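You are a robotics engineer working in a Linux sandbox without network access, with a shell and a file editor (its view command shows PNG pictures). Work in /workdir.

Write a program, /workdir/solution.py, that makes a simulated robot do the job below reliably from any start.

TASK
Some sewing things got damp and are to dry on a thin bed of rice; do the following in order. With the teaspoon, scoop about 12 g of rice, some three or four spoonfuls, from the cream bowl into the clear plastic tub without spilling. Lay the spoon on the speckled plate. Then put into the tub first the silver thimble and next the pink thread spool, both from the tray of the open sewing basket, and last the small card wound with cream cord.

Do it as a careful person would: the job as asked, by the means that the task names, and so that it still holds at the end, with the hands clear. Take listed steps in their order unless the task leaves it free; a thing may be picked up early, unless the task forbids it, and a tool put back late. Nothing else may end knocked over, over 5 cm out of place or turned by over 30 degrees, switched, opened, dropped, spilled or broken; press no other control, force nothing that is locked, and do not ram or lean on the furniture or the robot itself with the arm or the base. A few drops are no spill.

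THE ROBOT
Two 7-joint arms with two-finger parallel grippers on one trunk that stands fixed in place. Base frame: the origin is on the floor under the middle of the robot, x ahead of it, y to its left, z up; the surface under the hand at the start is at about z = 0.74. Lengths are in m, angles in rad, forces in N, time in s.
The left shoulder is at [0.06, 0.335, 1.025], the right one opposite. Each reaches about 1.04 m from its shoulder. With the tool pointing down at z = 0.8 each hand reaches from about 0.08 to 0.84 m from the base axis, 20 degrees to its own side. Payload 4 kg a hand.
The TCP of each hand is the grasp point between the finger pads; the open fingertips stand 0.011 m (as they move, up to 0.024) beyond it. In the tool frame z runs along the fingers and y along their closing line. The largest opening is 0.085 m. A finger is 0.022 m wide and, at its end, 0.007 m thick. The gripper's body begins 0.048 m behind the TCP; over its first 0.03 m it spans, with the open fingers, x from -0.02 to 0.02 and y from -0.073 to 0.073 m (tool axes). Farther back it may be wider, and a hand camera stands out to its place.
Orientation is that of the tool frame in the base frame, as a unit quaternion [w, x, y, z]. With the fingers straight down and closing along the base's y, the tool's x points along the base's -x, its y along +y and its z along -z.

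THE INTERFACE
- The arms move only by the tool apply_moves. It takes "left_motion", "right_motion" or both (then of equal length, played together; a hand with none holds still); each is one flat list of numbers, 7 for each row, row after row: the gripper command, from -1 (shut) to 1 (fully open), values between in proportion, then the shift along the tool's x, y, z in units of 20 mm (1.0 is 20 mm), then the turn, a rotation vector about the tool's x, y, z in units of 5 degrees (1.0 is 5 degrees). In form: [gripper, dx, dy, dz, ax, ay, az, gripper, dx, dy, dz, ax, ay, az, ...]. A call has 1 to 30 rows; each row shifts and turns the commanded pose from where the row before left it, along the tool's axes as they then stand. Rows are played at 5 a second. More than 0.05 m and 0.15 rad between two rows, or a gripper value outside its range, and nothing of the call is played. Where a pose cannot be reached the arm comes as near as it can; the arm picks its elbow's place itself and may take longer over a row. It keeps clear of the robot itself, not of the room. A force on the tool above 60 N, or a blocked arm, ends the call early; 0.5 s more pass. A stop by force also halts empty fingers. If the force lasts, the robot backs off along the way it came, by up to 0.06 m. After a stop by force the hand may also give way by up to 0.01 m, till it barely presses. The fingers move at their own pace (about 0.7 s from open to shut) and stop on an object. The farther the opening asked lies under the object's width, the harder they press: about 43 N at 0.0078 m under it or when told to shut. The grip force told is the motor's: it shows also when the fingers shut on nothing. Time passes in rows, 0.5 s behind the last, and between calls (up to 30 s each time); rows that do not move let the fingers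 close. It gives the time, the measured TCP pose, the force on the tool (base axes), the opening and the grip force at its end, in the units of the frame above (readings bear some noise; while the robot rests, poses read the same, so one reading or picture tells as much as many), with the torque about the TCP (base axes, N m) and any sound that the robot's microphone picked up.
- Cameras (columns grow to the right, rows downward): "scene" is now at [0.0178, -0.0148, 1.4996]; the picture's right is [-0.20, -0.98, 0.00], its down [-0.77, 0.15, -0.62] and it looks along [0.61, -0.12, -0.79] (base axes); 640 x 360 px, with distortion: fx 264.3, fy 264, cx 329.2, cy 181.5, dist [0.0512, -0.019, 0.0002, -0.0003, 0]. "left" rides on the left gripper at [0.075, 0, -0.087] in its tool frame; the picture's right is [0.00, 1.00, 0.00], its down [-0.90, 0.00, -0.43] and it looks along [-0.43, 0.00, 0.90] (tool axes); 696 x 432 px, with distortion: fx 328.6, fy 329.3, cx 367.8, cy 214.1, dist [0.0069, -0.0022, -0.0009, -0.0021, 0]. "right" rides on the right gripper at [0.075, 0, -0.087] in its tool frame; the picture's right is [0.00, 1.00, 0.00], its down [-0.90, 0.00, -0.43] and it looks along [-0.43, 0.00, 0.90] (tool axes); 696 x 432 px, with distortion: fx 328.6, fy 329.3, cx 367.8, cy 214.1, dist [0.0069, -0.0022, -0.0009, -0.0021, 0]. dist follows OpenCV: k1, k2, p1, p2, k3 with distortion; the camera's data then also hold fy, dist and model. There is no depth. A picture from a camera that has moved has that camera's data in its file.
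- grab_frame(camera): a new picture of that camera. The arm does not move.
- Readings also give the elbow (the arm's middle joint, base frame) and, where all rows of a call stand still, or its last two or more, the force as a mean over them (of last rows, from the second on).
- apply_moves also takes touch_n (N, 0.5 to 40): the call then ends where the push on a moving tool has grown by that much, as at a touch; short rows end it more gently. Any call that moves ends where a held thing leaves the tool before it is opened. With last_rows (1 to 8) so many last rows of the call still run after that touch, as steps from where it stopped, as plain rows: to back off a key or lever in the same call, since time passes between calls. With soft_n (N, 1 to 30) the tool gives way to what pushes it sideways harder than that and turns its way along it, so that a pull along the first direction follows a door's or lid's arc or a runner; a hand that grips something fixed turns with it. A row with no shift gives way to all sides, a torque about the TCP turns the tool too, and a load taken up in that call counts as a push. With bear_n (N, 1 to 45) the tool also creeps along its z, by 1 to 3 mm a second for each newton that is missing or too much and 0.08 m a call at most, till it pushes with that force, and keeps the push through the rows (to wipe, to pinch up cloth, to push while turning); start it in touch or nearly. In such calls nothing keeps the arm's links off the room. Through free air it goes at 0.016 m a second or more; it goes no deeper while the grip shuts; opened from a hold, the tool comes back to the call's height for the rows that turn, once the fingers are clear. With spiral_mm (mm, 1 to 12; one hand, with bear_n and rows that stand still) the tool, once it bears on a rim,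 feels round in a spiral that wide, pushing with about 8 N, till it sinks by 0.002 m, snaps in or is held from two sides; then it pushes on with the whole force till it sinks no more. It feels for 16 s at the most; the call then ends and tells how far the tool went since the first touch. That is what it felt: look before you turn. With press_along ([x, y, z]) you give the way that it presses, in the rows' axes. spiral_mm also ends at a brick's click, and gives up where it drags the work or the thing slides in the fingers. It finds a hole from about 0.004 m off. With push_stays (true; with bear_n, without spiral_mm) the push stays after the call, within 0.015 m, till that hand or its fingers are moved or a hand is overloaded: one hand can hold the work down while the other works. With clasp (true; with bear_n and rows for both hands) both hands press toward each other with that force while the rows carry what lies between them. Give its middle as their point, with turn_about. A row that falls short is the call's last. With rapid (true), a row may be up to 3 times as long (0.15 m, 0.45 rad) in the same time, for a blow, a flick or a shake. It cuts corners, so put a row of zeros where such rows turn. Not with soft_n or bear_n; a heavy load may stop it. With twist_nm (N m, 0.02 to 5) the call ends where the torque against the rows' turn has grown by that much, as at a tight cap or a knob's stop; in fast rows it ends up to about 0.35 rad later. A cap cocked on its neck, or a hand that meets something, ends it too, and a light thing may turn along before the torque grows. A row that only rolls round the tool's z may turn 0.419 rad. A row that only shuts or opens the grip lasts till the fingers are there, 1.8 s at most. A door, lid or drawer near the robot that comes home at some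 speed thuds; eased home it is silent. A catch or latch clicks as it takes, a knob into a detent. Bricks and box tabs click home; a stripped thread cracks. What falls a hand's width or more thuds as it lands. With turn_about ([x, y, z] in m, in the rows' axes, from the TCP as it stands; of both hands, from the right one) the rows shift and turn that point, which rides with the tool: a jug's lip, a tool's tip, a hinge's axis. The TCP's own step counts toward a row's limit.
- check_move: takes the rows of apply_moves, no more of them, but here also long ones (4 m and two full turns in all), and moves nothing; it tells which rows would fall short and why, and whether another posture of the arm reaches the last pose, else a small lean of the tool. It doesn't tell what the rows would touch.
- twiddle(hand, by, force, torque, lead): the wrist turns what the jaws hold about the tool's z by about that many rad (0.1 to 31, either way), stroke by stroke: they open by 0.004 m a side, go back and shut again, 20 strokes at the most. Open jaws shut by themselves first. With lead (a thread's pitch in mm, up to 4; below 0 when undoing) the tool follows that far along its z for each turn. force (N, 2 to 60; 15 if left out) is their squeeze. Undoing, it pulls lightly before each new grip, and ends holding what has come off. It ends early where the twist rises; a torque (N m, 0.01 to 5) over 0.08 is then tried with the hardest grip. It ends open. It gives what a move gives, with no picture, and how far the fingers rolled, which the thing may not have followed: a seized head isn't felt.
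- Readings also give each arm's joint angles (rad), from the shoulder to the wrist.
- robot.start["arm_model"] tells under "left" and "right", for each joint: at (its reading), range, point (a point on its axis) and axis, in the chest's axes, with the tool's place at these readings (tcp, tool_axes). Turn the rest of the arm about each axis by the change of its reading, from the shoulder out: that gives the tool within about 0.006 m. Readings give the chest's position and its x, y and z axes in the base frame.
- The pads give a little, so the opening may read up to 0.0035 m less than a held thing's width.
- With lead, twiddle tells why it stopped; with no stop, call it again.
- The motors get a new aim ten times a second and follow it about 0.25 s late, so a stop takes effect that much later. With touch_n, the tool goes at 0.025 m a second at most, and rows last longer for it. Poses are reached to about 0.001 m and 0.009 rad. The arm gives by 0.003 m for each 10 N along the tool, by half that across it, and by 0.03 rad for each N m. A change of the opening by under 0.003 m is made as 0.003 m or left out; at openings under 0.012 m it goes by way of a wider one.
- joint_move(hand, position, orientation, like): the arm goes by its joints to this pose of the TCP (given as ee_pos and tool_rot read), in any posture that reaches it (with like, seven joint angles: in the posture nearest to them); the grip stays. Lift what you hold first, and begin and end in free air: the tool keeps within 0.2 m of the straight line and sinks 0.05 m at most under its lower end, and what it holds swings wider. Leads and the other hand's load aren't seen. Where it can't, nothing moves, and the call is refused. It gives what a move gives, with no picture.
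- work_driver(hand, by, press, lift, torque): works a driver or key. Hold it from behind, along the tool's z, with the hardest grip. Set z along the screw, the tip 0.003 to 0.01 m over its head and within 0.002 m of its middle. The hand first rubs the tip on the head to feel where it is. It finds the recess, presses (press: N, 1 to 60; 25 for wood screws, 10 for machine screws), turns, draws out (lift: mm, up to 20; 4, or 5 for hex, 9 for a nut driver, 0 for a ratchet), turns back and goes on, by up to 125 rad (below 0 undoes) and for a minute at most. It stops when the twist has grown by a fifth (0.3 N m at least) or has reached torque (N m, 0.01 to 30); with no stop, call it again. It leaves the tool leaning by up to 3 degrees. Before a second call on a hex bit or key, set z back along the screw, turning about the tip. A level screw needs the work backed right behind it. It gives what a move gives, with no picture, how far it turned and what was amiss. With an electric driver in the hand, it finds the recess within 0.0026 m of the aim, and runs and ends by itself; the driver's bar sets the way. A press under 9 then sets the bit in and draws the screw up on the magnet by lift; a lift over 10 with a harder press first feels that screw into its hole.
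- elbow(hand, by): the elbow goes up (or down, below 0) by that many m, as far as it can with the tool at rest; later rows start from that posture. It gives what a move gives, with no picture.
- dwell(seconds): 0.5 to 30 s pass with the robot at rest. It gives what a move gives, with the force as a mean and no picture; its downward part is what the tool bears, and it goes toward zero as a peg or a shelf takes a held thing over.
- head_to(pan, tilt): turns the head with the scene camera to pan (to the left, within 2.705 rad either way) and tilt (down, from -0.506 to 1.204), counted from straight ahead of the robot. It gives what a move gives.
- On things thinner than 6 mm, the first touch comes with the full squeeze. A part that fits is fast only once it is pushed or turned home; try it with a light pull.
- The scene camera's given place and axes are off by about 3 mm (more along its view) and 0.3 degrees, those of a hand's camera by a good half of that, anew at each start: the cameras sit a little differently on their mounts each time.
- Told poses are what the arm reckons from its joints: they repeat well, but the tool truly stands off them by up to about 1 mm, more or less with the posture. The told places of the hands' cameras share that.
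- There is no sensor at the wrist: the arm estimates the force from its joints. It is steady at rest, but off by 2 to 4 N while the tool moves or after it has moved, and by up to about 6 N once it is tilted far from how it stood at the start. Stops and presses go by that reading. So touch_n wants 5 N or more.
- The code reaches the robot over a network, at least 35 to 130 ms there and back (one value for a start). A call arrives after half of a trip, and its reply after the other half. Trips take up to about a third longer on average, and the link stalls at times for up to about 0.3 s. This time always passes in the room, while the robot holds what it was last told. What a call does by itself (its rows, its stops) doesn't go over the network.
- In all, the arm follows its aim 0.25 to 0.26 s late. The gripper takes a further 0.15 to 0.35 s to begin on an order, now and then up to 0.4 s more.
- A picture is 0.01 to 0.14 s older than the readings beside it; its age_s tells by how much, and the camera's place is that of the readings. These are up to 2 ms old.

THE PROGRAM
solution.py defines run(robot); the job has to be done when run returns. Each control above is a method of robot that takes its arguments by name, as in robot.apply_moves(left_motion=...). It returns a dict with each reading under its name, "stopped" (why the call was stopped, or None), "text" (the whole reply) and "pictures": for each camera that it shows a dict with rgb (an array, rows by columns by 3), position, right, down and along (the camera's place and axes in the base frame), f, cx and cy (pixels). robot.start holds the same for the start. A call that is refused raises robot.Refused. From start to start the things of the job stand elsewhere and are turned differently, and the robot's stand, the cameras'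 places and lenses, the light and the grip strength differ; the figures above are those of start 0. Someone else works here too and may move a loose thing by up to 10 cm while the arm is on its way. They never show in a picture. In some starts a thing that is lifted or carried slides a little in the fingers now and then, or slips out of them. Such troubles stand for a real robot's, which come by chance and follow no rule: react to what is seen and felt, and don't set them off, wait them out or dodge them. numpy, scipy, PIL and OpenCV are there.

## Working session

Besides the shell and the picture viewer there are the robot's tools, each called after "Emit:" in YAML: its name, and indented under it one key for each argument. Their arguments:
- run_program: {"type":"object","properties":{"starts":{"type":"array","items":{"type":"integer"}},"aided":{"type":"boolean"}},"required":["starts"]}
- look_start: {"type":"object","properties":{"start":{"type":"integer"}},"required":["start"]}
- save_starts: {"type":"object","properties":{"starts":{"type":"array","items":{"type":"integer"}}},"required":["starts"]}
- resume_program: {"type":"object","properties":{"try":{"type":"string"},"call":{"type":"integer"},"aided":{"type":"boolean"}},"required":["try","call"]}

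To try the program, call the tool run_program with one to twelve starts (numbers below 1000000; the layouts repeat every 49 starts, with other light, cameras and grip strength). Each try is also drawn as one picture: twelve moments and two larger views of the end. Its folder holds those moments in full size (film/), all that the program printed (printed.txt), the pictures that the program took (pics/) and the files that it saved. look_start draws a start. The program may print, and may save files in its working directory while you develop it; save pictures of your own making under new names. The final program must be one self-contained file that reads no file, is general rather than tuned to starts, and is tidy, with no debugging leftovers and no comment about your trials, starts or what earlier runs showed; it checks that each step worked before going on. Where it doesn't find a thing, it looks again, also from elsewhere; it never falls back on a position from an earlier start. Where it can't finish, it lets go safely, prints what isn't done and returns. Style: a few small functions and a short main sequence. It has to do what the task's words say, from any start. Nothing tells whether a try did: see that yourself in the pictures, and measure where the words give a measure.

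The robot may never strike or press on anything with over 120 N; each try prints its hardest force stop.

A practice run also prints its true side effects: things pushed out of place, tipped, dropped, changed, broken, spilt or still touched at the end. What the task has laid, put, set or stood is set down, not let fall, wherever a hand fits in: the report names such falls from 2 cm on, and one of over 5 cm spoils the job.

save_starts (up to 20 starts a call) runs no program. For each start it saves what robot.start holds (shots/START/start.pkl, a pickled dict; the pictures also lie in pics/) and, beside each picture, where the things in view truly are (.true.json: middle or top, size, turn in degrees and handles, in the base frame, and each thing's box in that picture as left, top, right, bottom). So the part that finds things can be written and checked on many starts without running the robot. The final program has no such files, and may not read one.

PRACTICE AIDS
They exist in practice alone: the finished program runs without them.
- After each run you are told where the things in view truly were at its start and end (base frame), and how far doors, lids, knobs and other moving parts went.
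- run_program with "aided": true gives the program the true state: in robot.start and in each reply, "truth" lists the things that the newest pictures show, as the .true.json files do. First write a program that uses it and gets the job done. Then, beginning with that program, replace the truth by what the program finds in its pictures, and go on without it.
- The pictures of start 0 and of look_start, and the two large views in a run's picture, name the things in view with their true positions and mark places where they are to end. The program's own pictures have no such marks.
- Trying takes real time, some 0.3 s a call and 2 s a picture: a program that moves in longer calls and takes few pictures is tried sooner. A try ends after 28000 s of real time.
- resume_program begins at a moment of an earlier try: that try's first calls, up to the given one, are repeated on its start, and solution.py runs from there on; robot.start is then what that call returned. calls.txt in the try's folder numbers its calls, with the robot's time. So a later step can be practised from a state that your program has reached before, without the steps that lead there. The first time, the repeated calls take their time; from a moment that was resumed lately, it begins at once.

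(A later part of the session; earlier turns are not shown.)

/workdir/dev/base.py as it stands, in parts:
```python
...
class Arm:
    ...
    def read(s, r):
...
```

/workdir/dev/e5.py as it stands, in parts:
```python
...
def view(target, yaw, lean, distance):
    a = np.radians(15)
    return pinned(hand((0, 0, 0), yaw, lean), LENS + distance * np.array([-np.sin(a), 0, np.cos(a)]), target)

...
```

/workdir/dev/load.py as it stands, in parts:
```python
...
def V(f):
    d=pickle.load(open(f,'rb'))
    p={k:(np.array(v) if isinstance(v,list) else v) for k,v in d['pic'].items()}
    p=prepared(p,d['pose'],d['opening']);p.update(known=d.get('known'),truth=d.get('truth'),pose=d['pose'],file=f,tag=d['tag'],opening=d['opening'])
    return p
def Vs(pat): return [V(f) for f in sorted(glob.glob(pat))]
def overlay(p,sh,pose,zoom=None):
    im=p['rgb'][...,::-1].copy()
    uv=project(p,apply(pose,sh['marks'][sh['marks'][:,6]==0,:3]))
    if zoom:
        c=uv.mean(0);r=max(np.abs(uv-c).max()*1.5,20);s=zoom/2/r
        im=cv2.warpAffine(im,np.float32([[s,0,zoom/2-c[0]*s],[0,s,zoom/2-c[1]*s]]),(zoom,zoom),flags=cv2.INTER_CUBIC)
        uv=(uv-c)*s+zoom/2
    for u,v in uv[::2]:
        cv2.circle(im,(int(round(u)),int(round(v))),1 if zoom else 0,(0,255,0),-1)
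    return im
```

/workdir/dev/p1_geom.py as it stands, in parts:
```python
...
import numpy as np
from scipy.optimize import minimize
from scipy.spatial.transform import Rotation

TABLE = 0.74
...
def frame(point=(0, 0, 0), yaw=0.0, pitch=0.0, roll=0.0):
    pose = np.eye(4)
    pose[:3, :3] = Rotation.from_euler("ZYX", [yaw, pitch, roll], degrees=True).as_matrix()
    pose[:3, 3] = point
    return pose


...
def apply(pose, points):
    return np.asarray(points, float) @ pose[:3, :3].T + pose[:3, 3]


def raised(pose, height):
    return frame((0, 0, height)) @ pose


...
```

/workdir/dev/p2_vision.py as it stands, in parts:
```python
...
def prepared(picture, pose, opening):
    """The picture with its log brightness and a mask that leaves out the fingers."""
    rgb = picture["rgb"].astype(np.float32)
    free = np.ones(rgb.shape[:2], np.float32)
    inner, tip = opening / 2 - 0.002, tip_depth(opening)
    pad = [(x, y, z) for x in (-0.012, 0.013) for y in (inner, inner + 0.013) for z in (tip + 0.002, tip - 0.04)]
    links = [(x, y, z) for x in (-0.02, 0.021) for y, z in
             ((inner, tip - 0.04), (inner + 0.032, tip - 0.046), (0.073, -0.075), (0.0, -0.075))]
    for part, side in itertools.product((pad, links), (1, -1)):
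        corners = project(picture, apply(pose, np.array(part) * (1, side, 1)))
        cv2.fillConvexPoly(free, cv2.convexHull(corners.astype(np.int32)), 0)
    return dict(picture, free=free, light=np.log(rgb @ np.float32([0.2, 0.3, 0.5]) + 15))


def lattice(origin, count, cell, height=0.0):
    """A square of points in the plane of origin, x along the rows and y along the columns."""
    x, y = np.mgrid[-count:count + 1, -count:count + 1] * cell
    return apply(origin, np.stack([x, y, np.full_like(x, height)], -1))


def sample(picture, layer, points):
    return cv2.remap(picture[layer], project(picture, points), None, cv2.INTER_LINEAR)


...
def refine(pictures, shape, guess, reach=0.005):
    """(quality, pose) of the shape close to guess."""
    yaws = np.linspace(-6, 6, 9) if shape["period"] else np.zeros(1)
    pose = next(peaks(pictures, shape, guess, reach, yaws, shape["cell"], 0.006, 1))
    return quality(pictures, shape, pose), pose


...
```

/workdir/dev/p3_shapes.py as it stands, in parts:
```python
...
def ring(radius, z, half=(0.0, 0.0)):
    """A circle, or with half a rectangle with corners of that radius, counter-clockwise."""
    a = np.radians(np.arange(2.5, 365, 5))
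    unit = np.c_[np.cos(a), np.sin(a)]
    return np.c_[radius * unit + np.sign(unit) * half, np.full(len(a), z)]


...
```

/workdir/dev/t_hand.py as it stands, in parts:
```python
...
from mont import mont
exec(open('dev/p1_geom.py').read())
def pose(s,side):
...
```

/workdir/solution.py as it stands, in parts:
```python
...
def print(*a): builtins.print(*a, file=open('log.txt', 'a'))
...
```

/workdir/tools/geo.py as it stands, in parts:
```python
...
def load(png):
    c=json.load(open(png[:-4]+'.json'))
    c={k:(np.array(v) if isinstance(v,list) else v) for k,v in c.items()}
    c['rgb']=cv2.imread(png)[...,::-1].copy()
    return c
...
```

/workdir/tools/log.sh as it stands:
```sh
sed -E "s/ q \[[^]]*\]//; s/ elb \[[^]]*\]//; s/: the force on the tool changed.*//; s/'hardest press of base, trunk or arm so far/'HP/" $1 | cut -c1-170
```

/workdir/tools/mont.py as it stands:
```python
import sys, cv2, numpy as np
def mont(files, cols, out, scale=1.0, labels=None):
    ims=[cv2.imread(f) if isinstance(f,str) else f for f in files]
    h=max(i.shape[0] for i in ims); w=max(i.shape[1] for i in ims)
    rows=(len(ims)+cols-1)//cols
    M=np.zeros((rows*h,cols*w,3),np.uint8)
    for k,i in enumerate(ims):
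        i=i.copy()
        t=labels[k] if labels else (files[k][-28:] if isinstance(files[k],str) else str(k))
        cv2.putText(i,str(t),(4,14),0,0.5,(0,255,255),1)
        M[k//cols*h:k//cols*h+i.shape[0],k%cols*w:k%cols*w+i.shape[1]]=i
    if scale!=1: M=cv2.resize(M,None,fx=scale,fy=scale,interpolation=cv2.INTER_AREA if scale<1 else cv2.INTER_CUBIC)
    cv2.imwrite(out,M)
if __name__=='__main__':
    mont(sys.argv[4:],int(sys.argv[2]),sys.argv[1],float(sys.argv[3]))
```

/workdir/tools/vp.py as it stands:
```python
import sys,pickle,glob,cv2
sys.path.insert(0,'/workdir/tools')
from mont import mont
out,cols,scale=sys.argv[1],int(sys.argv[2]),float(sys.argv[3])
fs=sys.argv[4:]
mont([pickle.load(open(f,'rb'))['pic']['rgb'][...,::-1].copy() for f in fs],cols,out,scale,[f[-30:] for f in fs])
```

View /workdir/view/s.png

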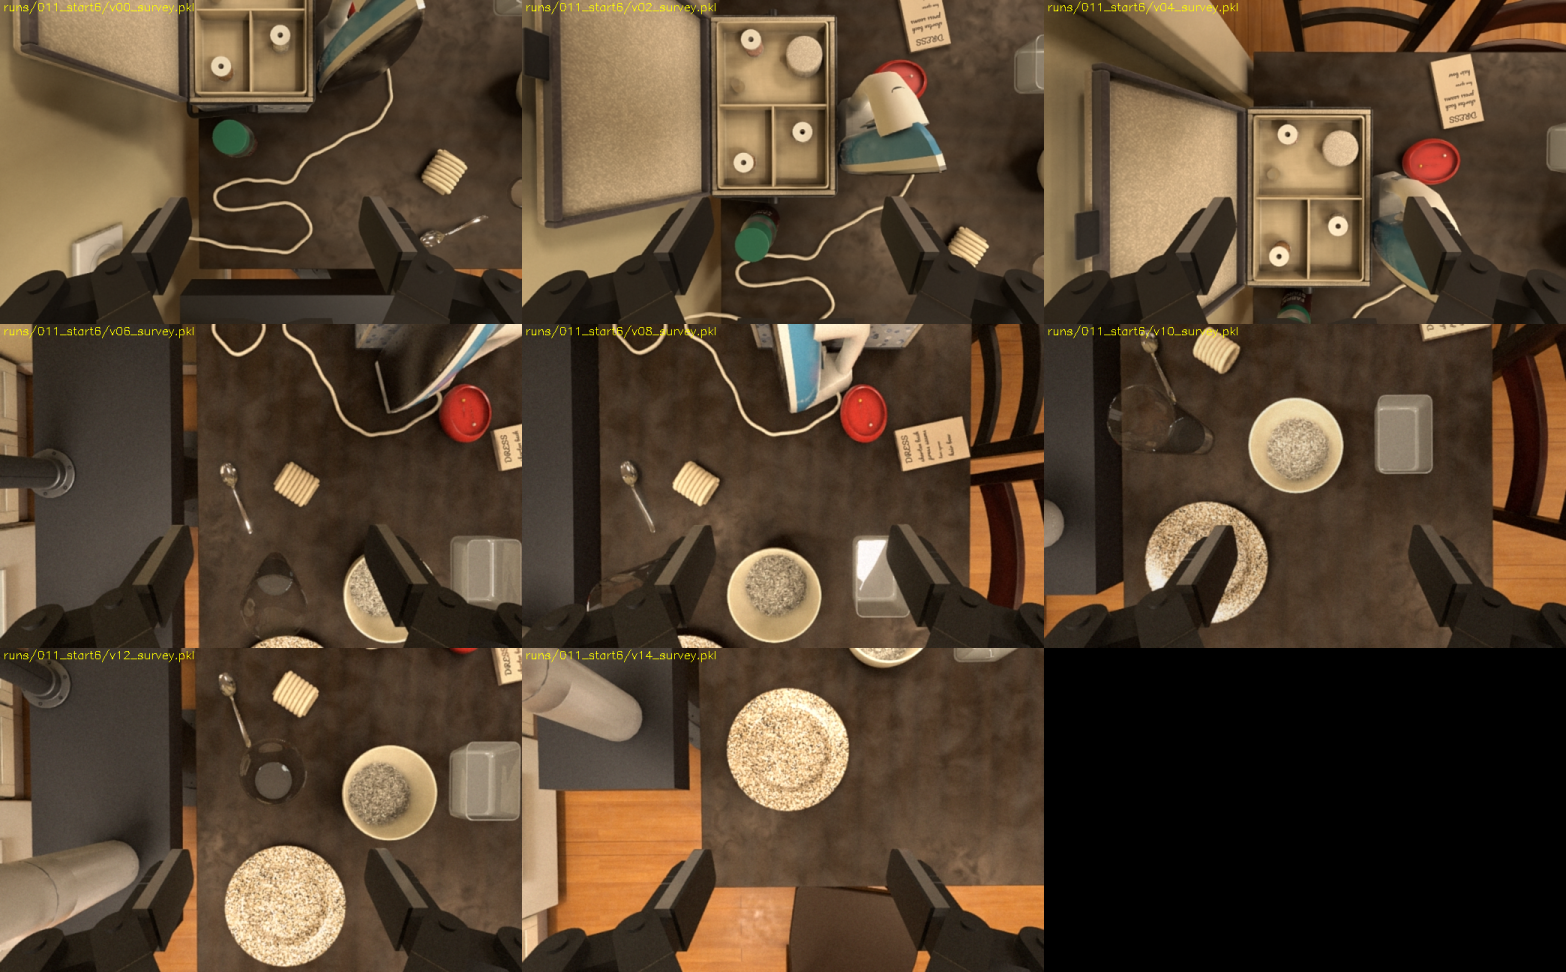

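```bash
cd /workdir && python - <<'E'
exec(open('dev/load.py').read())
p=V('runs/011_start6/v15_survey.pkl')
for k,t in p['known'].items(): print(k,{a:b for a,b in t.items() if a not in('name','box')})
E
```

```text
teaspoon {'centre': [0.287, -0.047, 0.747], 'size': [0.14, 0.029, 0.014], 'yaw': 109.0, 'tilt': 0, 'foot_top_z': [0.74, 0.754], 'handles': [[0.294, -0.065, 0.747]]}
cereal bowl {'centre': [0.54, -0.2, 0.774], 'size': [0.15, 0.148, 0.068], 'yaw': 90.0, 'tilt': 0, 'foot_top_z': [0.74, 0.808]}
notions tub {'centre': [0.72, -0.18, 0.765], 'size': [0.13, 0.09, 0.05], 'yaw': 90.0, 'tilt': 0, 'foot_top_z': [0.74, 0.79]}
plate {'centre': [0.376, -0.399, 0.753], 'size': [0.216, 0.216, 0.026], 'yaw': -90.0, 'tilt': 0, 'foot_top_z': [0.74, 0.766]}
thimble {'centre': [0.675, 0.375, 0.82], 'size': [0.019, 0.019, 0.021], 'yaw': 90.0, 'tilt': 0, 'foot_top_z': [0.81, 0.831]}
card of piping cord {'centre': [0.394, -0.022, 0.755], 'size': [0.07, 0.06, 0.03], 'yaw': -34.0, 'tilt': 0, 'foot_top_z': [0.74, 0.77]}
drinking glass {'centre': [0.355, -0.178, 0.814], 'size': [0.086, 0.084, 0.148], 'yaw': 90.0, 'tilt': 0, 'foot_top_z': [0.74, 0.888]}
steam iron {'centre': [0.61, 0.168, 0.863], 'size': [0.246, 0.109, 0.128], 'yaw': -81.0, 'tilt': 90, 'foot_top_z': [0.74, 0.986]}
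starch can cap {'centre': [0.448, 0.342, 0.864], 'size': [0.045, 0.045, 0.034], 'yaw': 100.0, 'tilt': 0, 'foot_top_z': [0.847, 0.881]}
starch can {'centre': [0.448, 0.342, 0.803], 'size': [0.052, 0.052, 0.126], 'yaw': 100.0, 'tilt': 0, 'foot_top_z': [0.74, 0.866]}
steam iron cord {'centre': [0.378, 0.272, 0.749], 'corners': [[0.244, 0.268, 0.743], [0.533, 0.068, 0.743], [0.654, 0.128, 0.754], [0.28, 0.5, 0.795]], 'top_z': 0.845}
notions tray {'centre': [0.64, 0.319, 0.821], 'size': [0.166, 0.248, 0.03], 'yaw': 90.0, 'tilt': 0, 'foot_top_z': [0.806, 0.836]}
sewing pin {'centre': [0.689, 0.102, 0.763], 'size': [0.048, 0.005, 0.004], 'yaw': -86.0, 'tilt': 2, 'foot_top_z': [0.76, 0.767]}
steam iron plug {'centre': [0.28, 0.507, 0.875], 'size': [0.03, 0.036, 0.045], 'yaw': 0.0, 'tilt': 90, 'foot_top_z': [0.857, 0.893]}
sewing basket lid {'centre': [0.64, 0.46, 0.914], 'handles': [[0.64, 0.481, 1.014]], 'moves': 'turns', 'axis': [-1.0, 0.0, 0.0], 'pivot': [0.64, 0.414, 0.829], 'now': 108.0, 'shut_open': [0.0, 108.0]}
steam iron heat dial {'centre': [0.613, 0.169, 0.828], 'handles': [[0.613, 0.169, 0.828]], 'moves': 'turns', 'axis': [-0.97, -0.24, 0.0], 'pivot': [0.608, 0.168, 0.828], 'now': 0.0, 'shut_open': [0.0, 270.0]}
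elastic roll {'centre': [0.715, 0.272, 0.824], 'size': [0.054, 0.054, 0.029], 'yaw': 90.0, 'tilt': 0, 'foot_top_z': [0.81, 0.839]}
sewing basket {'centre': [0.64, 0.319, 0.784], 'size': [0.188, 0.27, 0.088], 'yaw': 90.0, 'tilt': 0, 'foot_top_z': [0.74, 0.828]}
```

```bash
cd /workdir && cat > dev/t6.py <<'E'
exec(open('dev/load.py').read())
def relief(first, second, cell=0.0014):
    base = second["position"] - first["position"]
    points = lattice(frame((*first["position"][:2], TABLE), np.degrees(np.arctan2(base[1], base[0])) - 90), 340, cell)
    views = [(sample(p, "light", points) * 80 - 200).clip(0, 255).astype(np.uint8) for p in (first, second)]
    free = [cv2.erode(sample(p, "free", points), np.ones((9, 9))) > 0.99 for p in (first, second)]
    matcher = cv2.StereoSGBM_create(-8, 64, 7, 400, 2400, 1, 31, 20, 200, 1, cv2.STEREO_SGBM_MODE_HH)
    shift = matcher.compute(*views) / 16
    rows, columns = np.indices(shift.shape)
    edges = cv2.blur(np.abs(cv2.Sobel(cv2.GaussianBlur(views[0], (0, 0), 1), cv2.CV_32F, 1, 0)), (5, 5))
    good = (shift > -8) & free[0] & free[1][rows, (columns - shift).clip(0, len(shift)-1).astype(int)] & (edges > E)
    part = (shift * cell / (shift * cell + np.linalg.norm(base)))[..., None]
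    return (points + part * (first["position"] - points))[good], views[0], np.where(good, part[..., 0] * .46, -1)
ims=[];maps=[]
E=float(sys.argv[1])
for run in ('011_start6','011_start8','011_start15','011_start16'):
    vs=Vs(f'runs/{run}/v*.pkl');cl=[]
    for k in range(0,16,2):
        t=time.time();c,v,h=relief(vs[k],vs[k+1]);cl.append(c)
        if run=='011_start6':
            col=cv2.applyColorMap((h/.3*255).clip(0,255).astype(np.uint8),cv2.COLORMAP_JET);col[h<-.5]=0
            ims.append((.6*col+.4*v[...,None]).astype(np.uint8)[130:-130])
    print(time.time()-t)
    c=np.concatenate(cl);c=c[(c[:,0]>.1)&(c[:,0]<1)&(abs(c[:,1])<.7)]
    key,n=np.unique(np.round(c/.01).astype(int),axis=0,return_counts=True)
    key=key[n>=15]
    H=np.full((91,141),-1.)
    np.maximum.at(H,(100-key[:,0],70-key[:,1]),key[:,2]*.01-.74)
    col=cv2.applyColorMap((H/.3*255).clip(0,255).astype(np.uint8),cv2.COLORMAP_JET);col[H<-.5]=0
    maps.append(cv2.resize(col,None,fx=5,fy=5,interpolation=cv2.INTER_NEAREST))
mont(ims,3,'view/a.png',.75);mont(maps,2,'view/b.png')
E
python dev/t6.py 12
```

```text
0.5511431694030762
0.4863255023956299
0.45359063148498535
0.43225979804992676
```

View /workdir/view/a.png

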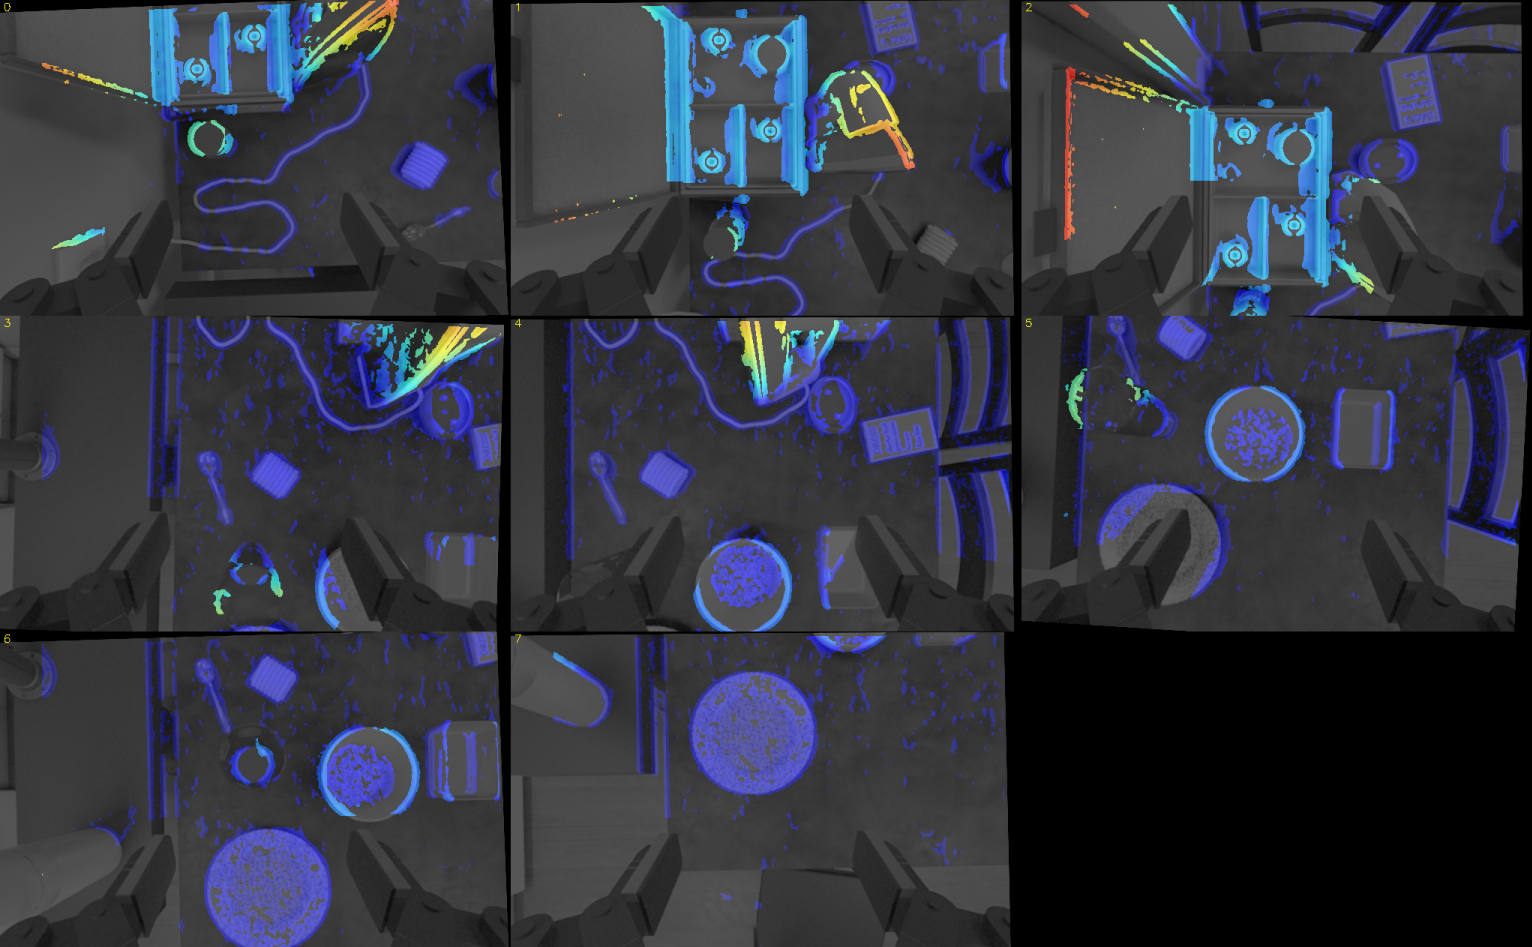

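View /workdir/view/b.png

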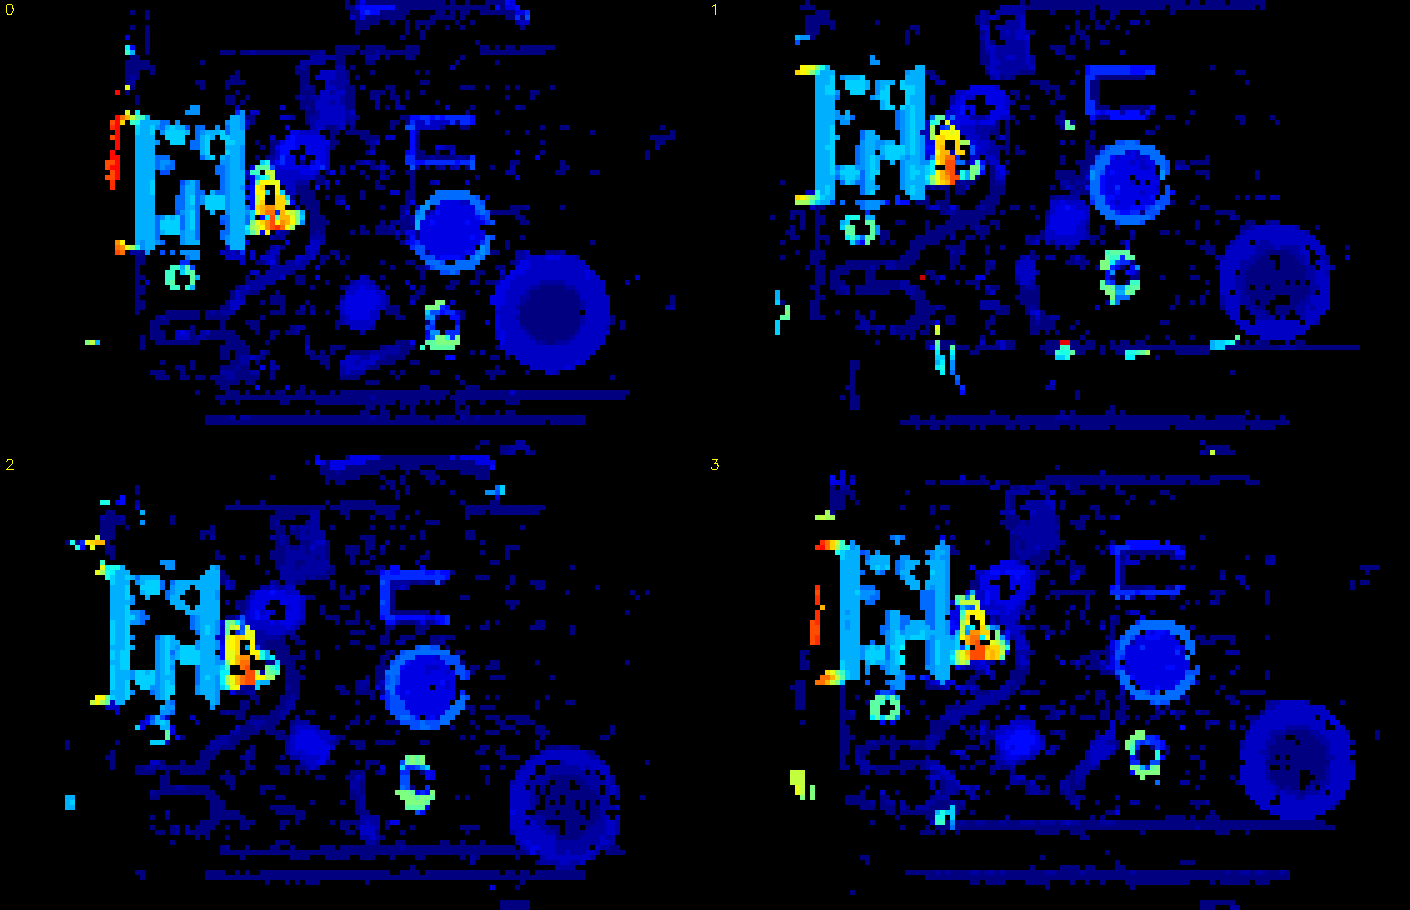

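```bash
cd /workdir && sh tools/log.sh runs/009_start2/printed.txt | sed -n 8,75p | cut -c1-150; grep -c . runs/009_start2/printed.txt; grep CHANGE runs/009_start1/printed.txt | cut -c1-170
```

```text
   21.0 left [0.7187 0.3306 1.0393] gap 0.0853 0.1 
   23.1 left [0.5792 0.3602 1.1207] gap 0.0853 0.1 
   27.0 right [ 0.3378 -0.1181  0.9229] gap 0.0853 0.0 
   28.6 right [ 0.338  -0.1182  0.9228] gap 0.0256 0.1 
   29.9 right [ 0.3499 -0.0904  0.8239] gap 0.0256 0.0 
   30.9 right [ 0.3503 -0.0898  0.7828] gap 0.0256 0.1 
   33.0 right [ 0.3499 -0.0906  0.7643] gap 0.0256 0.1 
   34.3 right [ 0.3502 -0.0906  0.7646] gap 0.0076 31.1 
   37.1 right [ 0.4958 -0.1798  0.9505] gap 0.0 22.2 ['heard: thud', 'stopped in row 11 (right hand): the held thing left the tool; the commanded pose
LOST spoon
   CHANGE teaspoon [0.358, -0.073, 0.747] -> [0.335, -0.111, 0.748] -18.0 176 in tool [-0.0399 -0.1697  0.203 ]
   38.7 right [ 0.4956 -0.1791  1.0509] gap 0.0 21.5 
   40.6 right [ 0.4957 -0.1791  1.0506] gap 0.0853 0.0 
   44.2 right [ 0.2869 -0.0961  0.9242] gap 0.0853 0.0 
   45.8 right [ 0.2868 -0.0962  0.9244] gap 0.0248 0.0 
   47.1 right [ 0.3101 -0.1035  0.8278] gap 0.0248 0.1 
   48.1 right [ 0.3098 -0.1025  0.7847] gap 0.0248 0.0 
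   50.0 right [ 0.3105 -0.1025  0.7669] gap 0.0248 0.0 
   51.3 right [ 0.3106 -0.1025  0.7671] gap 0.0076 30.7 
   56.3 right [ 0.5916 -0.2467  0.8675] gap 0.0076 31.0 
   CHANGE teaspoon [0.335, -0.111, 0.748] -> [0.61, -0.228, 0.848] 45.0 176 in tool [ 0.0155 -0.0001  0.0288]
   58.6 right [ 0.772  -0.2289  0.8677] gap 0.0076 30.8 
   CHANGE teaspoon [0.61, -0.228, 0.848] -> [0.791, -0.211, 0.849] 44.0 176 in tool [0.0157 0.0005 0.028 ]
   60.8 right [ 0.5901 -0.2486  0.8678] gap 0.0076 30.5 
   CHANGE teaspoon [0.791, -0.211, 0.849] -> [0.609, -0.23, 0.849] 45.0 176 in tool [0.0161 0.0004 0.0282]
   64.1 right [ 0.3859 -0.537   0.868 ] gap 0.0076 30.7 
   CHANGE teaspoon [0.609, -0.23, 0.849] -> [0.405, -0.519, 0.849] 45.0 176 in tool [0.0158 0.0007 0.0283]
   65.2 right [ 0.3857 -0.5364  0.7955] gap 0.0076 30.9 
   67.9 right [ 0.3848 -0.5369  0.7716] gap 0.0076 31.2 ["stopped in row 9 (right hand)
   touch at [-0.0005 -0.     -0.0035]
   69.1 right [ 0.3854 -0.5369  0.7719] gap 0.0252 0.1 
   70.2 right [ 0.3853 -0.5371  0.8752] gap 0.0252 0.0 
   CHANGE teaspoon [0.405, -0.519, 0.849] -> [0.403, -0.519, 0.751] 45.0 177 in tool [-0.0294 -0.0007  0.1233]
   71.9 right [ 0.3853 -0.537   0.8749] gap 0.0853 0.1 
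   75.8 right [ 0.5017 -0.1996  0.9687] gap 0.0853 0.0 
   78.9 left [0.7011 0.3963 0.9725] gap 0.0853 0.0 ['the left upper arm leant on something, up to 51 N', 'HP: 44 N', 'stopped in row 9 (left hand): th
   80.8 left [0.7011 0.3963 0.9726] gap 0.03 0.0 ['HP: 44 N']
   81.9 left [0.7716 0.3799 0.8768] gap 0.03 0.1 ['HP: 44 N']
   84.0 left [0.7727 0.3802 0.8421] gap 0.03 0.0 ['HP: 44 N']
   85.1 left [0.7726 0.3801 0.8421] gap 0.0172 30.8 ['HP: 44 N']
   86.5 left [0.7715 0.3811 0.8924] gap 0.0172 30.6 ['HP: 44 N']
   CHANGE thimble [0.775, 0.375, 0.82] -> [0.774, 0.376, 0.871] 91.0 1 in tool [-0.0001  0.0004  0.0221]
   89.9 left [0.4493 0.3108 0.9396] gap 0.0168 30.5 ['HP: 44 N']
   92.7 left [0.3548 0.0986 0.8343] gap 0.0168 30.4 ['HP: 44 N']
   CHANGE thimble [0.774, 0.376, 0.871] -> [0.36, 0.099, 0.813] 150.0 0 in tool [-0.0005 -0.0005  0.0219]
   94.3 left [0.3538 0.1009 0.786 ] gap 0.0168 30.5 ['HP: 44 N']
   96.2 left [0.354  0.1004 0.7722] gap 0.0168 30.5 ['HP: 44 N', "stopped in row 6 (left hand)
   touch at [0.0002 0.0004 0.0001]
   97.5 left [0.3539 0.1003 0.7721] gap 0.0237 0.1 ['HP: 44 N']
   99.1 left [0.3534 0.0999 0.842 ] gap 0.0237 0.0 ['HP: 44 N']
   100.4 left [0.3533 0.0996 0.8419] gap 0.0848 0.0 ['HP: 44 N']
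   102.0 left [0.3102 0.0989 0.8995] gap 0.0848 0.1 ['HP: 44 N']
   CHANGE thimble [0.36, 0.099, 0.813] -> [0.359, 0.1, 0.75] 151.0 0 in tool [ 0.0089 -0.001   0.157 ]
   105.0 left [0.4712 0.3201 1.0002] gap 0.0848 0.0 ['HP: 44 N']
   107.0 left [0.6199 0.3495 1.0005] gap 0.0848 0.0 ['HP: 44 N']
   110.9 right [0.301  0.099  0.8311] gap 0.0853 0.0 ['HP: 44 N']
   112.6 right [0.3012 0.0987 0.8313] gap 0.03 0.1 ['HP: 44 N']
   113.5 right [0.351  0.1006 0.808 ] gap 0.03 0.1 ['HP: 44 N']
   115.6 right [0.3508 0.0996 0.7739] gap 0.03 0.0 ['HP: 44 N']
   117.3 right [0.3509 0.0995 0.774 ] gap 0.0164 30.7 ['HP: 44 N']
   118.7 right [0.3503 0.1    0.8233] gap 0.0164 30.9 ['HP: 44 N']
   CHANGE thimble [0.359, 0.1, 0.75] -> [0.359, 0.1, 0.8] 151.0 1 in tool [0.     0.     0.0249]
   123.2 right [ 0.797  -0.1436  0.8359] gap 0.0164 30.8 ['HP: 44 N']
   CHANGE thimble [0.359, 0.1, 0.8] -> [0.805, -0.143, 0.812] 151.0 0 in tool [-0.0007 -0.0005  0.0252]
   124.8 right [ 0.7948 -0.1435  0.7907] gap 0.0164 30.6 ['HP: 44 N']
   126.9 right [ 0.7962 -0.1447  0.7789] gap 0.0164 30.8 ['HP: 44 N', "stopped in row 7 (right hand)
   touch at [ 0.0004 -0.0007  0.0024]
   128.3 right [ 0.795  -0.1443  0.779 ] gap 0.0232 0.0 ['HP: 44 N']
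139
   CHANGE sewing pin [0.753, 0.152, 0.763] -> [0.739, 0.152, 0.763] -86.0 2 in tool [0.0779 0.2081 0.3412]
   CHANGE teaspoon [0.446, 0.014, 0.747] -> [0.561, -0.18, 0.847] 45.0 0 in tool [0.016  0.0003 0.0302]
   CHANGE teaspoon [0.561, -0.18, 0.847] -> [0.74, -0.16, 0.847] 45.0 0 in tool [ 0.0162 -0.0002  0.03  ]
   CHANGE sewing pin [0.739, 0.152, 0.763] -> [0.753, 0.152, 0.763] 98.0 2 in tool [ 0.189  -0.213   0.2015]
   CHANGE teaspoon [0.74, -0.16, 0.847] -> [0.56, -0.181, 0.847] 45.0 0 in tool [0.0152 0.0002 0.0302]
   CHANGE teaspoon [0.56, -0.181, 0.847] -> [0.563, -0.477, 0.847] 45.0 3 in tool [ 0.0161 -0.0002  0.0306]
   CHANGE teaspoon [0.563, -0.477, 0.847] -> [0.564, -0.477, 0.754] 45.0 4 in tool [-0.0271  0.0002  0.1216]
   CHANGE thimble [0.725, 0.425, 0.82] -> [0.725, 0.425, 0.871] 90.0 0 in tool [-0.0005  0.0006  0.0218]
   CHANGE thimble [0.725, 0.425, 0.871] -> [0.541, 0.101, 0.808] -180.0 5 in tool [-0.0001 -0.001   0.0247]
   CHANGE thimble [0.541, 0.101, 0.808] -> [0.54, 0.1, 0.75] 180.0 0 in tool [0.0252 0.0013 0.1547]
   CHANGE thimble [0.54, 0.1, 0.75] -> [0.541, 0.1, 0.801] 179.0 0 in tool [ 0.0007 -0.0001  0.0244]
   CHANGE thimble [0.541, 0.1, 0.801] -> [0.755, -0.094, 0.814] 179.0 0 in tool [0.0005 0.0003 0.0246]
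   CHANGE notions tub [0.77, -0.13, 0.765] -> [0.768, -0.126, 0.765] 89.0 0 in tool [ 0.0165 -0.0047  0.1252]
   CHANGE thimble [0.755, -0.094, 0.814] -> [0.755, -0.091, 0.754] 179.0 0 in tool [ 0.0004 -0.0396  0.1311]
   CHANGE thread spool [0.785, 0.4, 0.825] -> [0.783, 0.4, 0.875] 90.0 0 in tool [-0.0006 -0.0003  0.0202]
   CHANGE thread spool [0.783, 0.4, 0.875] -> [0.54, 0.1, 0.815] 90.0 0 in tool [ 0.0001 -0.0002  0.0209]
   CHANGE thread spool [0.54, 0.1, 0.815] -> [0.539, 0.1, 0.755] 90.0 0 in tool [0.0062 0.0002 0.1537]
   CHANGE thread spool [0.539, 0.1, 0.755] -> [0.54, 0.101, 0.805] 90.0 1 in tool [ 0.0012 -0.0007  0.0228]
   CHANGE thread spool [0.54, 0.101, 0.805] -> [0.791, -0.094, 0.818] 90.0 0 in tool [0.0014 0.0003 0.0225]
   CHANGE notions tub [0.768, -0.126, 0.765] -> [0.769, -0.124, 0.765] 89.0 0 in tool [ 0.019  -0.0022  0.1262]
   CHANGE thimble [0.755, -0.091, 0.754] -> [0.756, -0.089, 0.754] 179.0 0 in tool [ 0.0032 -0.0373  0.132 ]
   CHANGE thread spool [0.791, -0.094, 0.818] -> [0.79, -0.094, 0.759] 90.0 0 in tool [ 0.0368 -0.0322  0.1389]
   CHANGE card of piping cord [0.427, 0.122, 0.755] -> [0.428, 0.122, 0.804] -167.0 1 in tool [ 0.0013 -0.0001  0.0173]
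   CHANGE card of piping cord [0.428, 0.122, 0.804] -> [0.768, -0.142, 0.817] -180.0 2 in tool [0.0004 0.0003 0.0177]
   CHANGE notions tub [0.769, -0.124, 0.765] -> [0.769, -0.127, 0.765] 89.0 0 in tool [0.0183 0.0027 0.1256]
   CHANGE thread spool [0.79, -0.094, 0.759] -> [0.792, -0.094, 0.759] 84.0 0 in tool [ 0.0378 -0.0304  0.139 ]
   CHANGE card of piping cord [0.768, -0.142, 0.817] -> [0.769, -0.142, 0.759] 179.0 0 in tool [0.0163 0.0177 0.1313]
```

```bash
cd /workdir && cat > dev/t7.py <<'E'
exec(open('dev/load.py').read())
def colour(pictures, points):
    """Median log colour of the points over the pictures."""
    values = np.concatenate([sample(p, "rgb", points[None])[sample(p, "free", points[None]) > 0.99] for p in pictures])
    return np.log(values + 5.0)
def thread(pictures, pose):
    out=[];top=[]
    for p in pictures:
        away = p["position"] - pose[:3, 3]
        if np.linalg.norm(away[:2]) < 0.25 * away[2]: continue
        yaw=np.degrees(np.arctan2(away[1], away[0]))
        pts=np.array([apply(frame(pose[:3,3],yaw+a),(0.0125,0,z)) for a in range(-30,31,10) for z in (.006,.009,.012,.015)])
        out.append(colour([p],pts)); top.append(colour([p],apply(pose,ring(.009,.03))))
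    d=np.median(np.concatenate(out),0)-np.median(np.concatenate(top),0)
    return d.mean(),d[0]-d[1],d[2]-d[1]
ims=[]
for run in sorted(glob.glob('runs/01[01]_*')):
    vs=Vs(f'{run}/v0[0-3]*.pkl') if '010' in run else Vs(f'{run}/v0[0-5]*.pkl')
    K=V(sorted(glob.glob(f'{run}/v*.pkl'))[-1])['known']
    off=np.array(K['cereal bowl']['centre'])-(.59,-.2,0);off[2]=0
    s=''
    for c in ((.785,.35),(.65,.275),(.605,.362)):
        q,pose=refine(vs,SHAPES['spool'],frame(off+(*c,.81)))
        s+=' | %.2f %s'%(q,np.round(thread(vs,pose),2))
        if len(ims)<18: ims.append(overlay(vs[1] if c[0]>.7 else vs[-1],dict(marks=SHAPES['spool']['marks'][::30]),pose,200))
    print(run[-8:],s)
mont(ims,9,'view/a.png',.85)
E
python dev/t7.py
```

```text
_start10  | 0.97 [nan nan nan] | 0.98 [-0.69  0.2  -0.25] | 0.95 [-0.88  0.39 -0.41]
_start11  | 0.94 [-0.6   0.29 -0.12] | 0.84 [-0.65  0.1  -0.19] | 0.77 [-0.98  0.3  -0.36]
_start12  | 0.98 [nan nan nan] | 0.98 [-0.81  0.13 -0.21] | 0.96 [-0.93  0.31 -0.39]
_start13  | 0.96 [-0.52  0.28 -0.13] | 0.96 [-0.64  0.1  -0.15] | 0.95 [-1.03  0.3  -0.38]
_start14  | 0.96 [-0.52  0.28 -0.16] | 0.93 [-0.57  0.15 -0.21] | 0.89 [-0.93  0.32 -0.39]
0_start3  | 0.95 [-0.6   0.25 -0.12] | 0.96 [-0.78  0.12 -0.17] | 0.95 [-1.05  0.3  -0.38]
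_start32  | 0.96 [-0.56  0.25 -0.12] | 0.96 [-0.62  0.07 -0.15] | 0.94 [-1.04  0.31 -0.39]
0_start5  | 0.96 [nan nan nan] | 0.97 [-0.58  0.15 -0.22] | 0.96 [-0.93  0.37 -0.42]
0_start6  | 0.84 [-0.56  0.23 -0.12] | 0.65 [-0.61  0.1  -0.16] | 0.67 [-1.04  0.31 -0.37]
0_start7  | 0.96 [-0.52  0.33 -0.12] | 0.97 [-0.64  0.11 -0.13] | 0.96 [-1.01  0.29 -0.36]
0_start8  | 0.97 [-0.39  0.22 -0.08] | 0.98 [-0.52  0.08 -0.15] | 0.95 [-0.87  0.29 -0.35]
0_start9  | 0.97 [-0.63  0.28 -0.15] | 0.95 [-0.76  0.12 -0.18] | 0.94 [-0.99  0.31 -0.38]
_start15  | 0.95 [-0.46  0.23 -0.11] | 0.96 [-0.57  0.09 -0.14] | 0.95 [-0.85  0.29 -0.38]
_start16  | 0.96 [-0.48  0.29 -0.15] | 0.97 [-0.47  0.13 -0.18] | 0.97 [-0.87  0.32 -0.39]
1_start6  | 0.95 [-0.55  0.24 -0.1 ] | 0.82 [-0.55  0.08 -0.14] | 0.80 [-0.85  0.27 -0.34]
1_start8  | 0.97 [-0.53  0.27 -0.1 ] | 0.97 [-0.54  0.11 -0.15] | 0.96 [-0.96  0.31 -0.36]
numpy/_core/fromnumeric.py:3860: RuntimeWarning: Mean of empty slice.
  return _methods._mean(a, axis=axis, dtype=dtype,
numpy/_core/_methods.py:136: RuntimeWarning: invalid value encountered in divide
  ret = um.true_divide(
```

View /workdir/view/a.png

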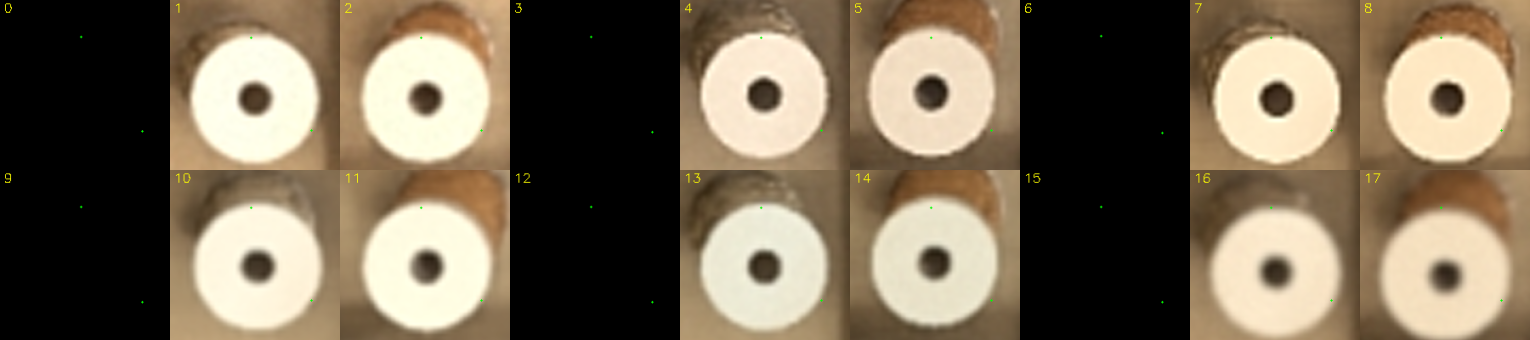

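```bash
cd /workdir && python - <<'E'
s=open('dev/p1_geom.py').read()
s=s.replace("from scipy.optimize import minimize\n","from scipy.spatial import KDTree\n")
s=s.replace('''def raised(pose, height):''','''def inverse(pose):
    return np.linalg.inv(pose)


def raised(pose, height):''')
open('dev/p1_geom.py','w').write(s.rstrip('\n')+'\n')
s=open('dev/p2_vision.py').read()
s=s.replace('''    rgb = picture["rgb"].astype(np.float32)
    free = np.ones''','''    picture = {key: np.array(value) for key, value in picture.items()}
    rgb = picture["rgb"].astype(np.float32)
    free = np.ones''')
s=s.replace('return dict(picture, free=free,','return dict(picture, rgb=rgb, free=free,')
s=s.rstrip('\n')+'''


def colour(picture, points):
    """Log red, green and blue at those of the points that are in view."""
    return np.log(sample(picture, "rgb", points[None])[sample(picture, "free", points[None]) > 0.99] + 5)


def relief(first, second, cell=0.0014):
    """Points on the edges of whatever stands on the table, from two pictures taken side by side."""
    base = second["position"] - first["position"]
    points = lattice(frame((*first["position"][:2], TABLE), np.degrees(np.arctan2(base[1], base[0])) - 90), 340, cell)
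    views = [(sample(p, "light", points) * 80 - 200).clip(0, 255).astype(np.uint8) for p in (first, second)]
    free = [cv2.erode(sample(p, "free", points), np.ones((9, 9))) > 0.99 for p in (first, second)]
    shift = cv2.StereoSGBM_create(-8, 64, 7, 400, 2400, 1, 31, 20, 200, 1, cv2.STEREO_SGBM_MODE_HH).compute(*views) / 16
    rows, columns = np.indices(shift.shape)
    edges = cv2.blur(np.abs(cv2.Sobel(cv2.GaussianBlur(views[0], (0, 0), 1), cv2.CV_32F, 1, 0)), (5, 5))
    sure = (shift > 1) & (edges > 12) & free[0] & free[1][rows, (columns - shift.clip(0)).astype(int)]
    part = shift[sure] * cell / (shift[sure] * cell + np.linalg.norm(base))
    return points[sure] + part[:, None] * (first["position"] - points[sure])


def clutter(pictures):
    """Columns of points that fill what the pairs of pictures show standing on the table."""
    points = np.concatenate([relief(*pair) for pair in zip(pictures[::2], pictures[1::2])])
    _, cube, counts = np.unique(np.round(points / 0.01), axis=0, return_inverse=True, return_counts=True)
    tops = np.transpose([np.bincount(cube, column) / counts for column in points.T])[counts >= 15]
    votes = np.zeros(len(tops))
    for picture in pictures:
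        contrast = cv2.morphologyEx(cv2.blur(picture["light"], (3, 3)), cv2.MORPH_GRADIENT, np.ones((9, 9)))
        seen, edge = [sample(dict(picture, contrast=contrast), layer, tops[None])[0] for layer in ("free", "contrast")]
        votes += seen * np.where(edge > 0.15, 1, -2)
    tops = tops[(votes > 0) & (tops[:, 2] > TABLE + 0.015)]
    return np.array([(x, y, z) for x, y, top in tops for z in np.arange(top, TABLE, -0.02)]).reshape(-1, 3)
'''
open('dev/p2_vision.py','w').write(s)
s=open('dev/load.py').read()
s=s.replace("im=p['rgb'][...,::-1].copy()","im=p['rgb'][...,::-1].astype(np.uint8).copy()")
open('dev/load.py','w').write(s)
E
cat > dev/t6.py <<'E'
exec(open('dev/load.py').read())
maps=[]
for run in ('011_start6','011_start8','011_start15','011_start16'):
    vs=Vs(f'runs/{run}/v*.pkl');t=time.time()
    c=clutter(vs);print(len(c),time.time()-t)
    c=c[(c[:,0]>.1)&(c[:,0]<1)&(abs(c[:,1])<.7)]
    key=np.round(c/.01).astype(int)
    H=np.full((91,141),-1.)
    np.maximum.at(H,(100-key[:,0],70-key[:,1]),key[:,2]*.01-.74)
    col=cv2.applyColorMap((H/.3*255).clip(0,255).astype(np.uint8),cv2.COLORMAP_JET);col[H<-.5]=0
    maps.append(cv2.resize(col,None,fx=4,fy=4,interpolation=cv2.INTER_NEAREST))
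mont(maps,2,'view/b.png')
E
python dev/t6.py
```

```text
10234 4.037251949310303
8655 4.562952995300293
9046 3.5056915283203125
10249 3.168041467666626
```

View /workdir/view/b.png

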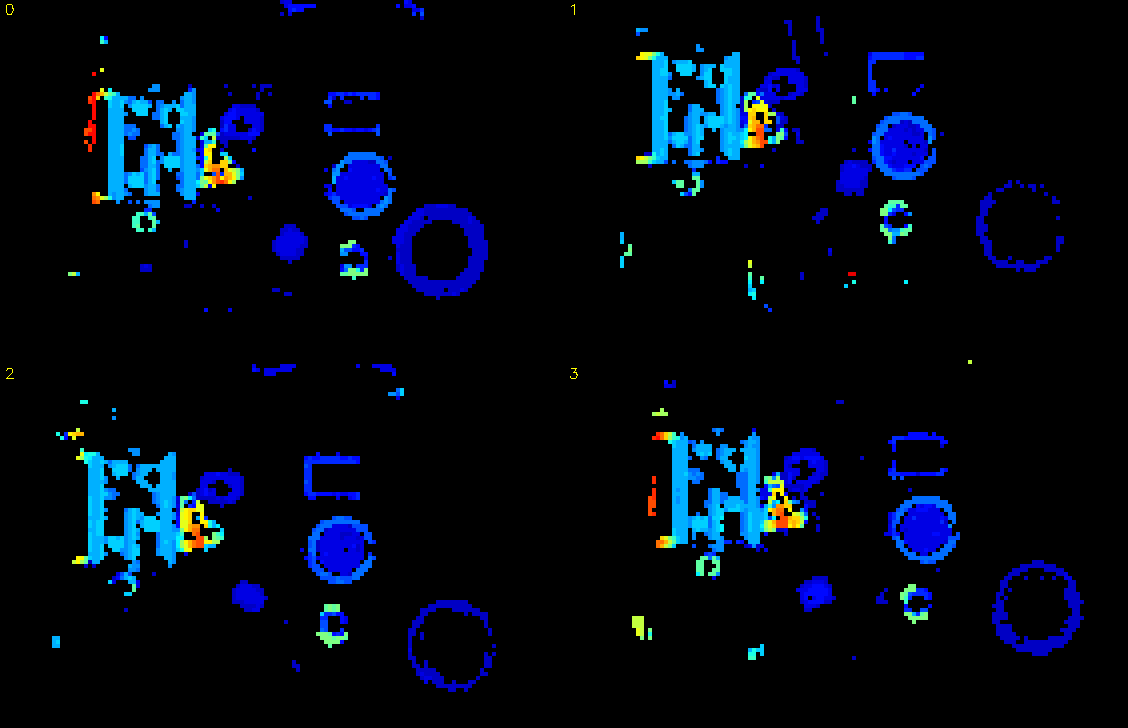

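```bash
cd /workdir && python - <<'E'
s=open('dev/p2_vision.py').read()
s=s.replace("StereoSGBM_create(-8, 64,","StereoSGBM_create(-20, 80,")
a=s.index("    votes = np.zeros(len(tops))");b=s.index("    return np.array([(x, y, z) for x, y, top")
s=s[:a]+'''    tops = tops[tops[:, 2] > TABLE + 0.015]
    tops = tops[KDTree(tops).query_ball_point(tops, 0.03, return_length=True) >= 8]
'''+s[b:]
open('dev/p2_vision.py','w').write(s)
E
python dev/t6.py
```

```text
10291 3.8370156288146973
8267 3.779184103012085
8733 3.8400471210479736
9880 3.7083539962768555
```

View /workdir/view/b.png

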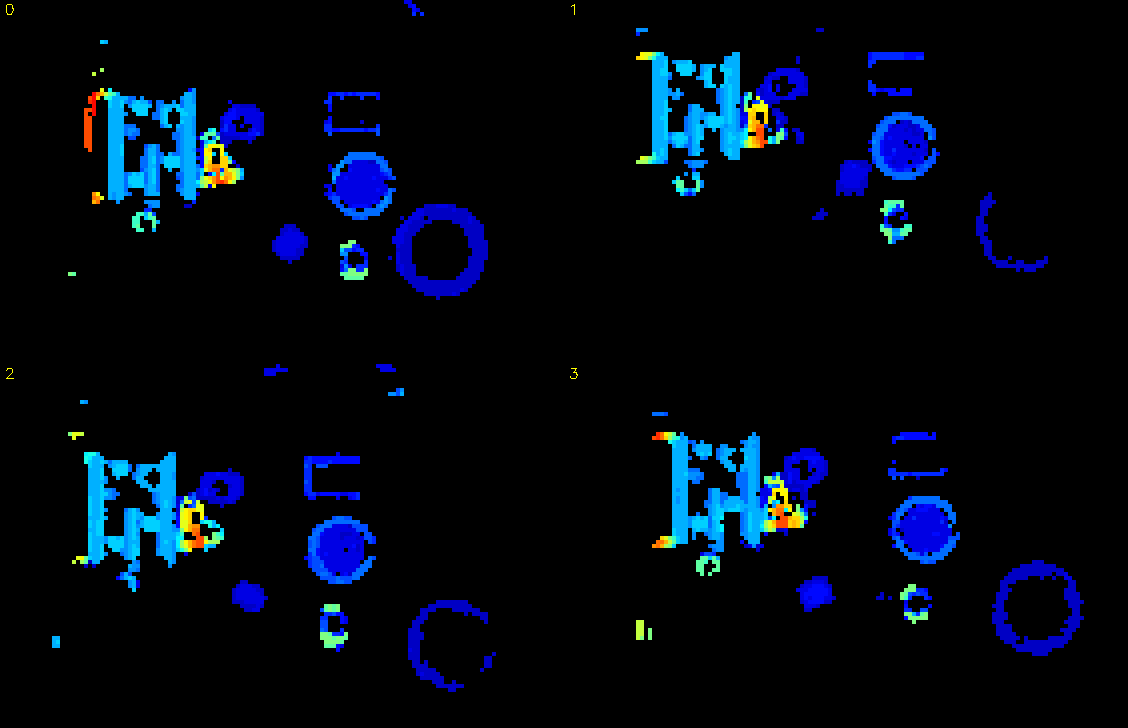

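```bash
cd /workdir && python - <<'E'
s=open('dev/p2_vision.py').read()
s=s.replace('views = [(sample(p, "light", points) * 80 - 200).clip(0, 255).astype(np.uint8) for p in (first, second)]','views = [(np.log(sample(p, "rgb", points) / 15 + 1) * 85).astype(np.uint8) for p in (first, second)]')
s=s.replace("StereoSGBM_create(-20, 80, 7, 400, 2400,","StereoSGBM_create(-20, 80, 7, 1200, 7200,")
s=s.replace("cv2.CV_32F, 1, 0)), (5, 5))","cv2.CV_32F, 1, 0)), (5, 5)).max(2)")
open('dev/p2_vision.py','w').write(s)
E
python dev/t6.py; python tools/vp.py view/s.png 2 0.8 runs/011_start15/v0[0-3]*.pkl
```

```text
11132 4.935041427612305
8944 4.279536008834839
9544 4.68178391456604
10836 3.890397548675537
```

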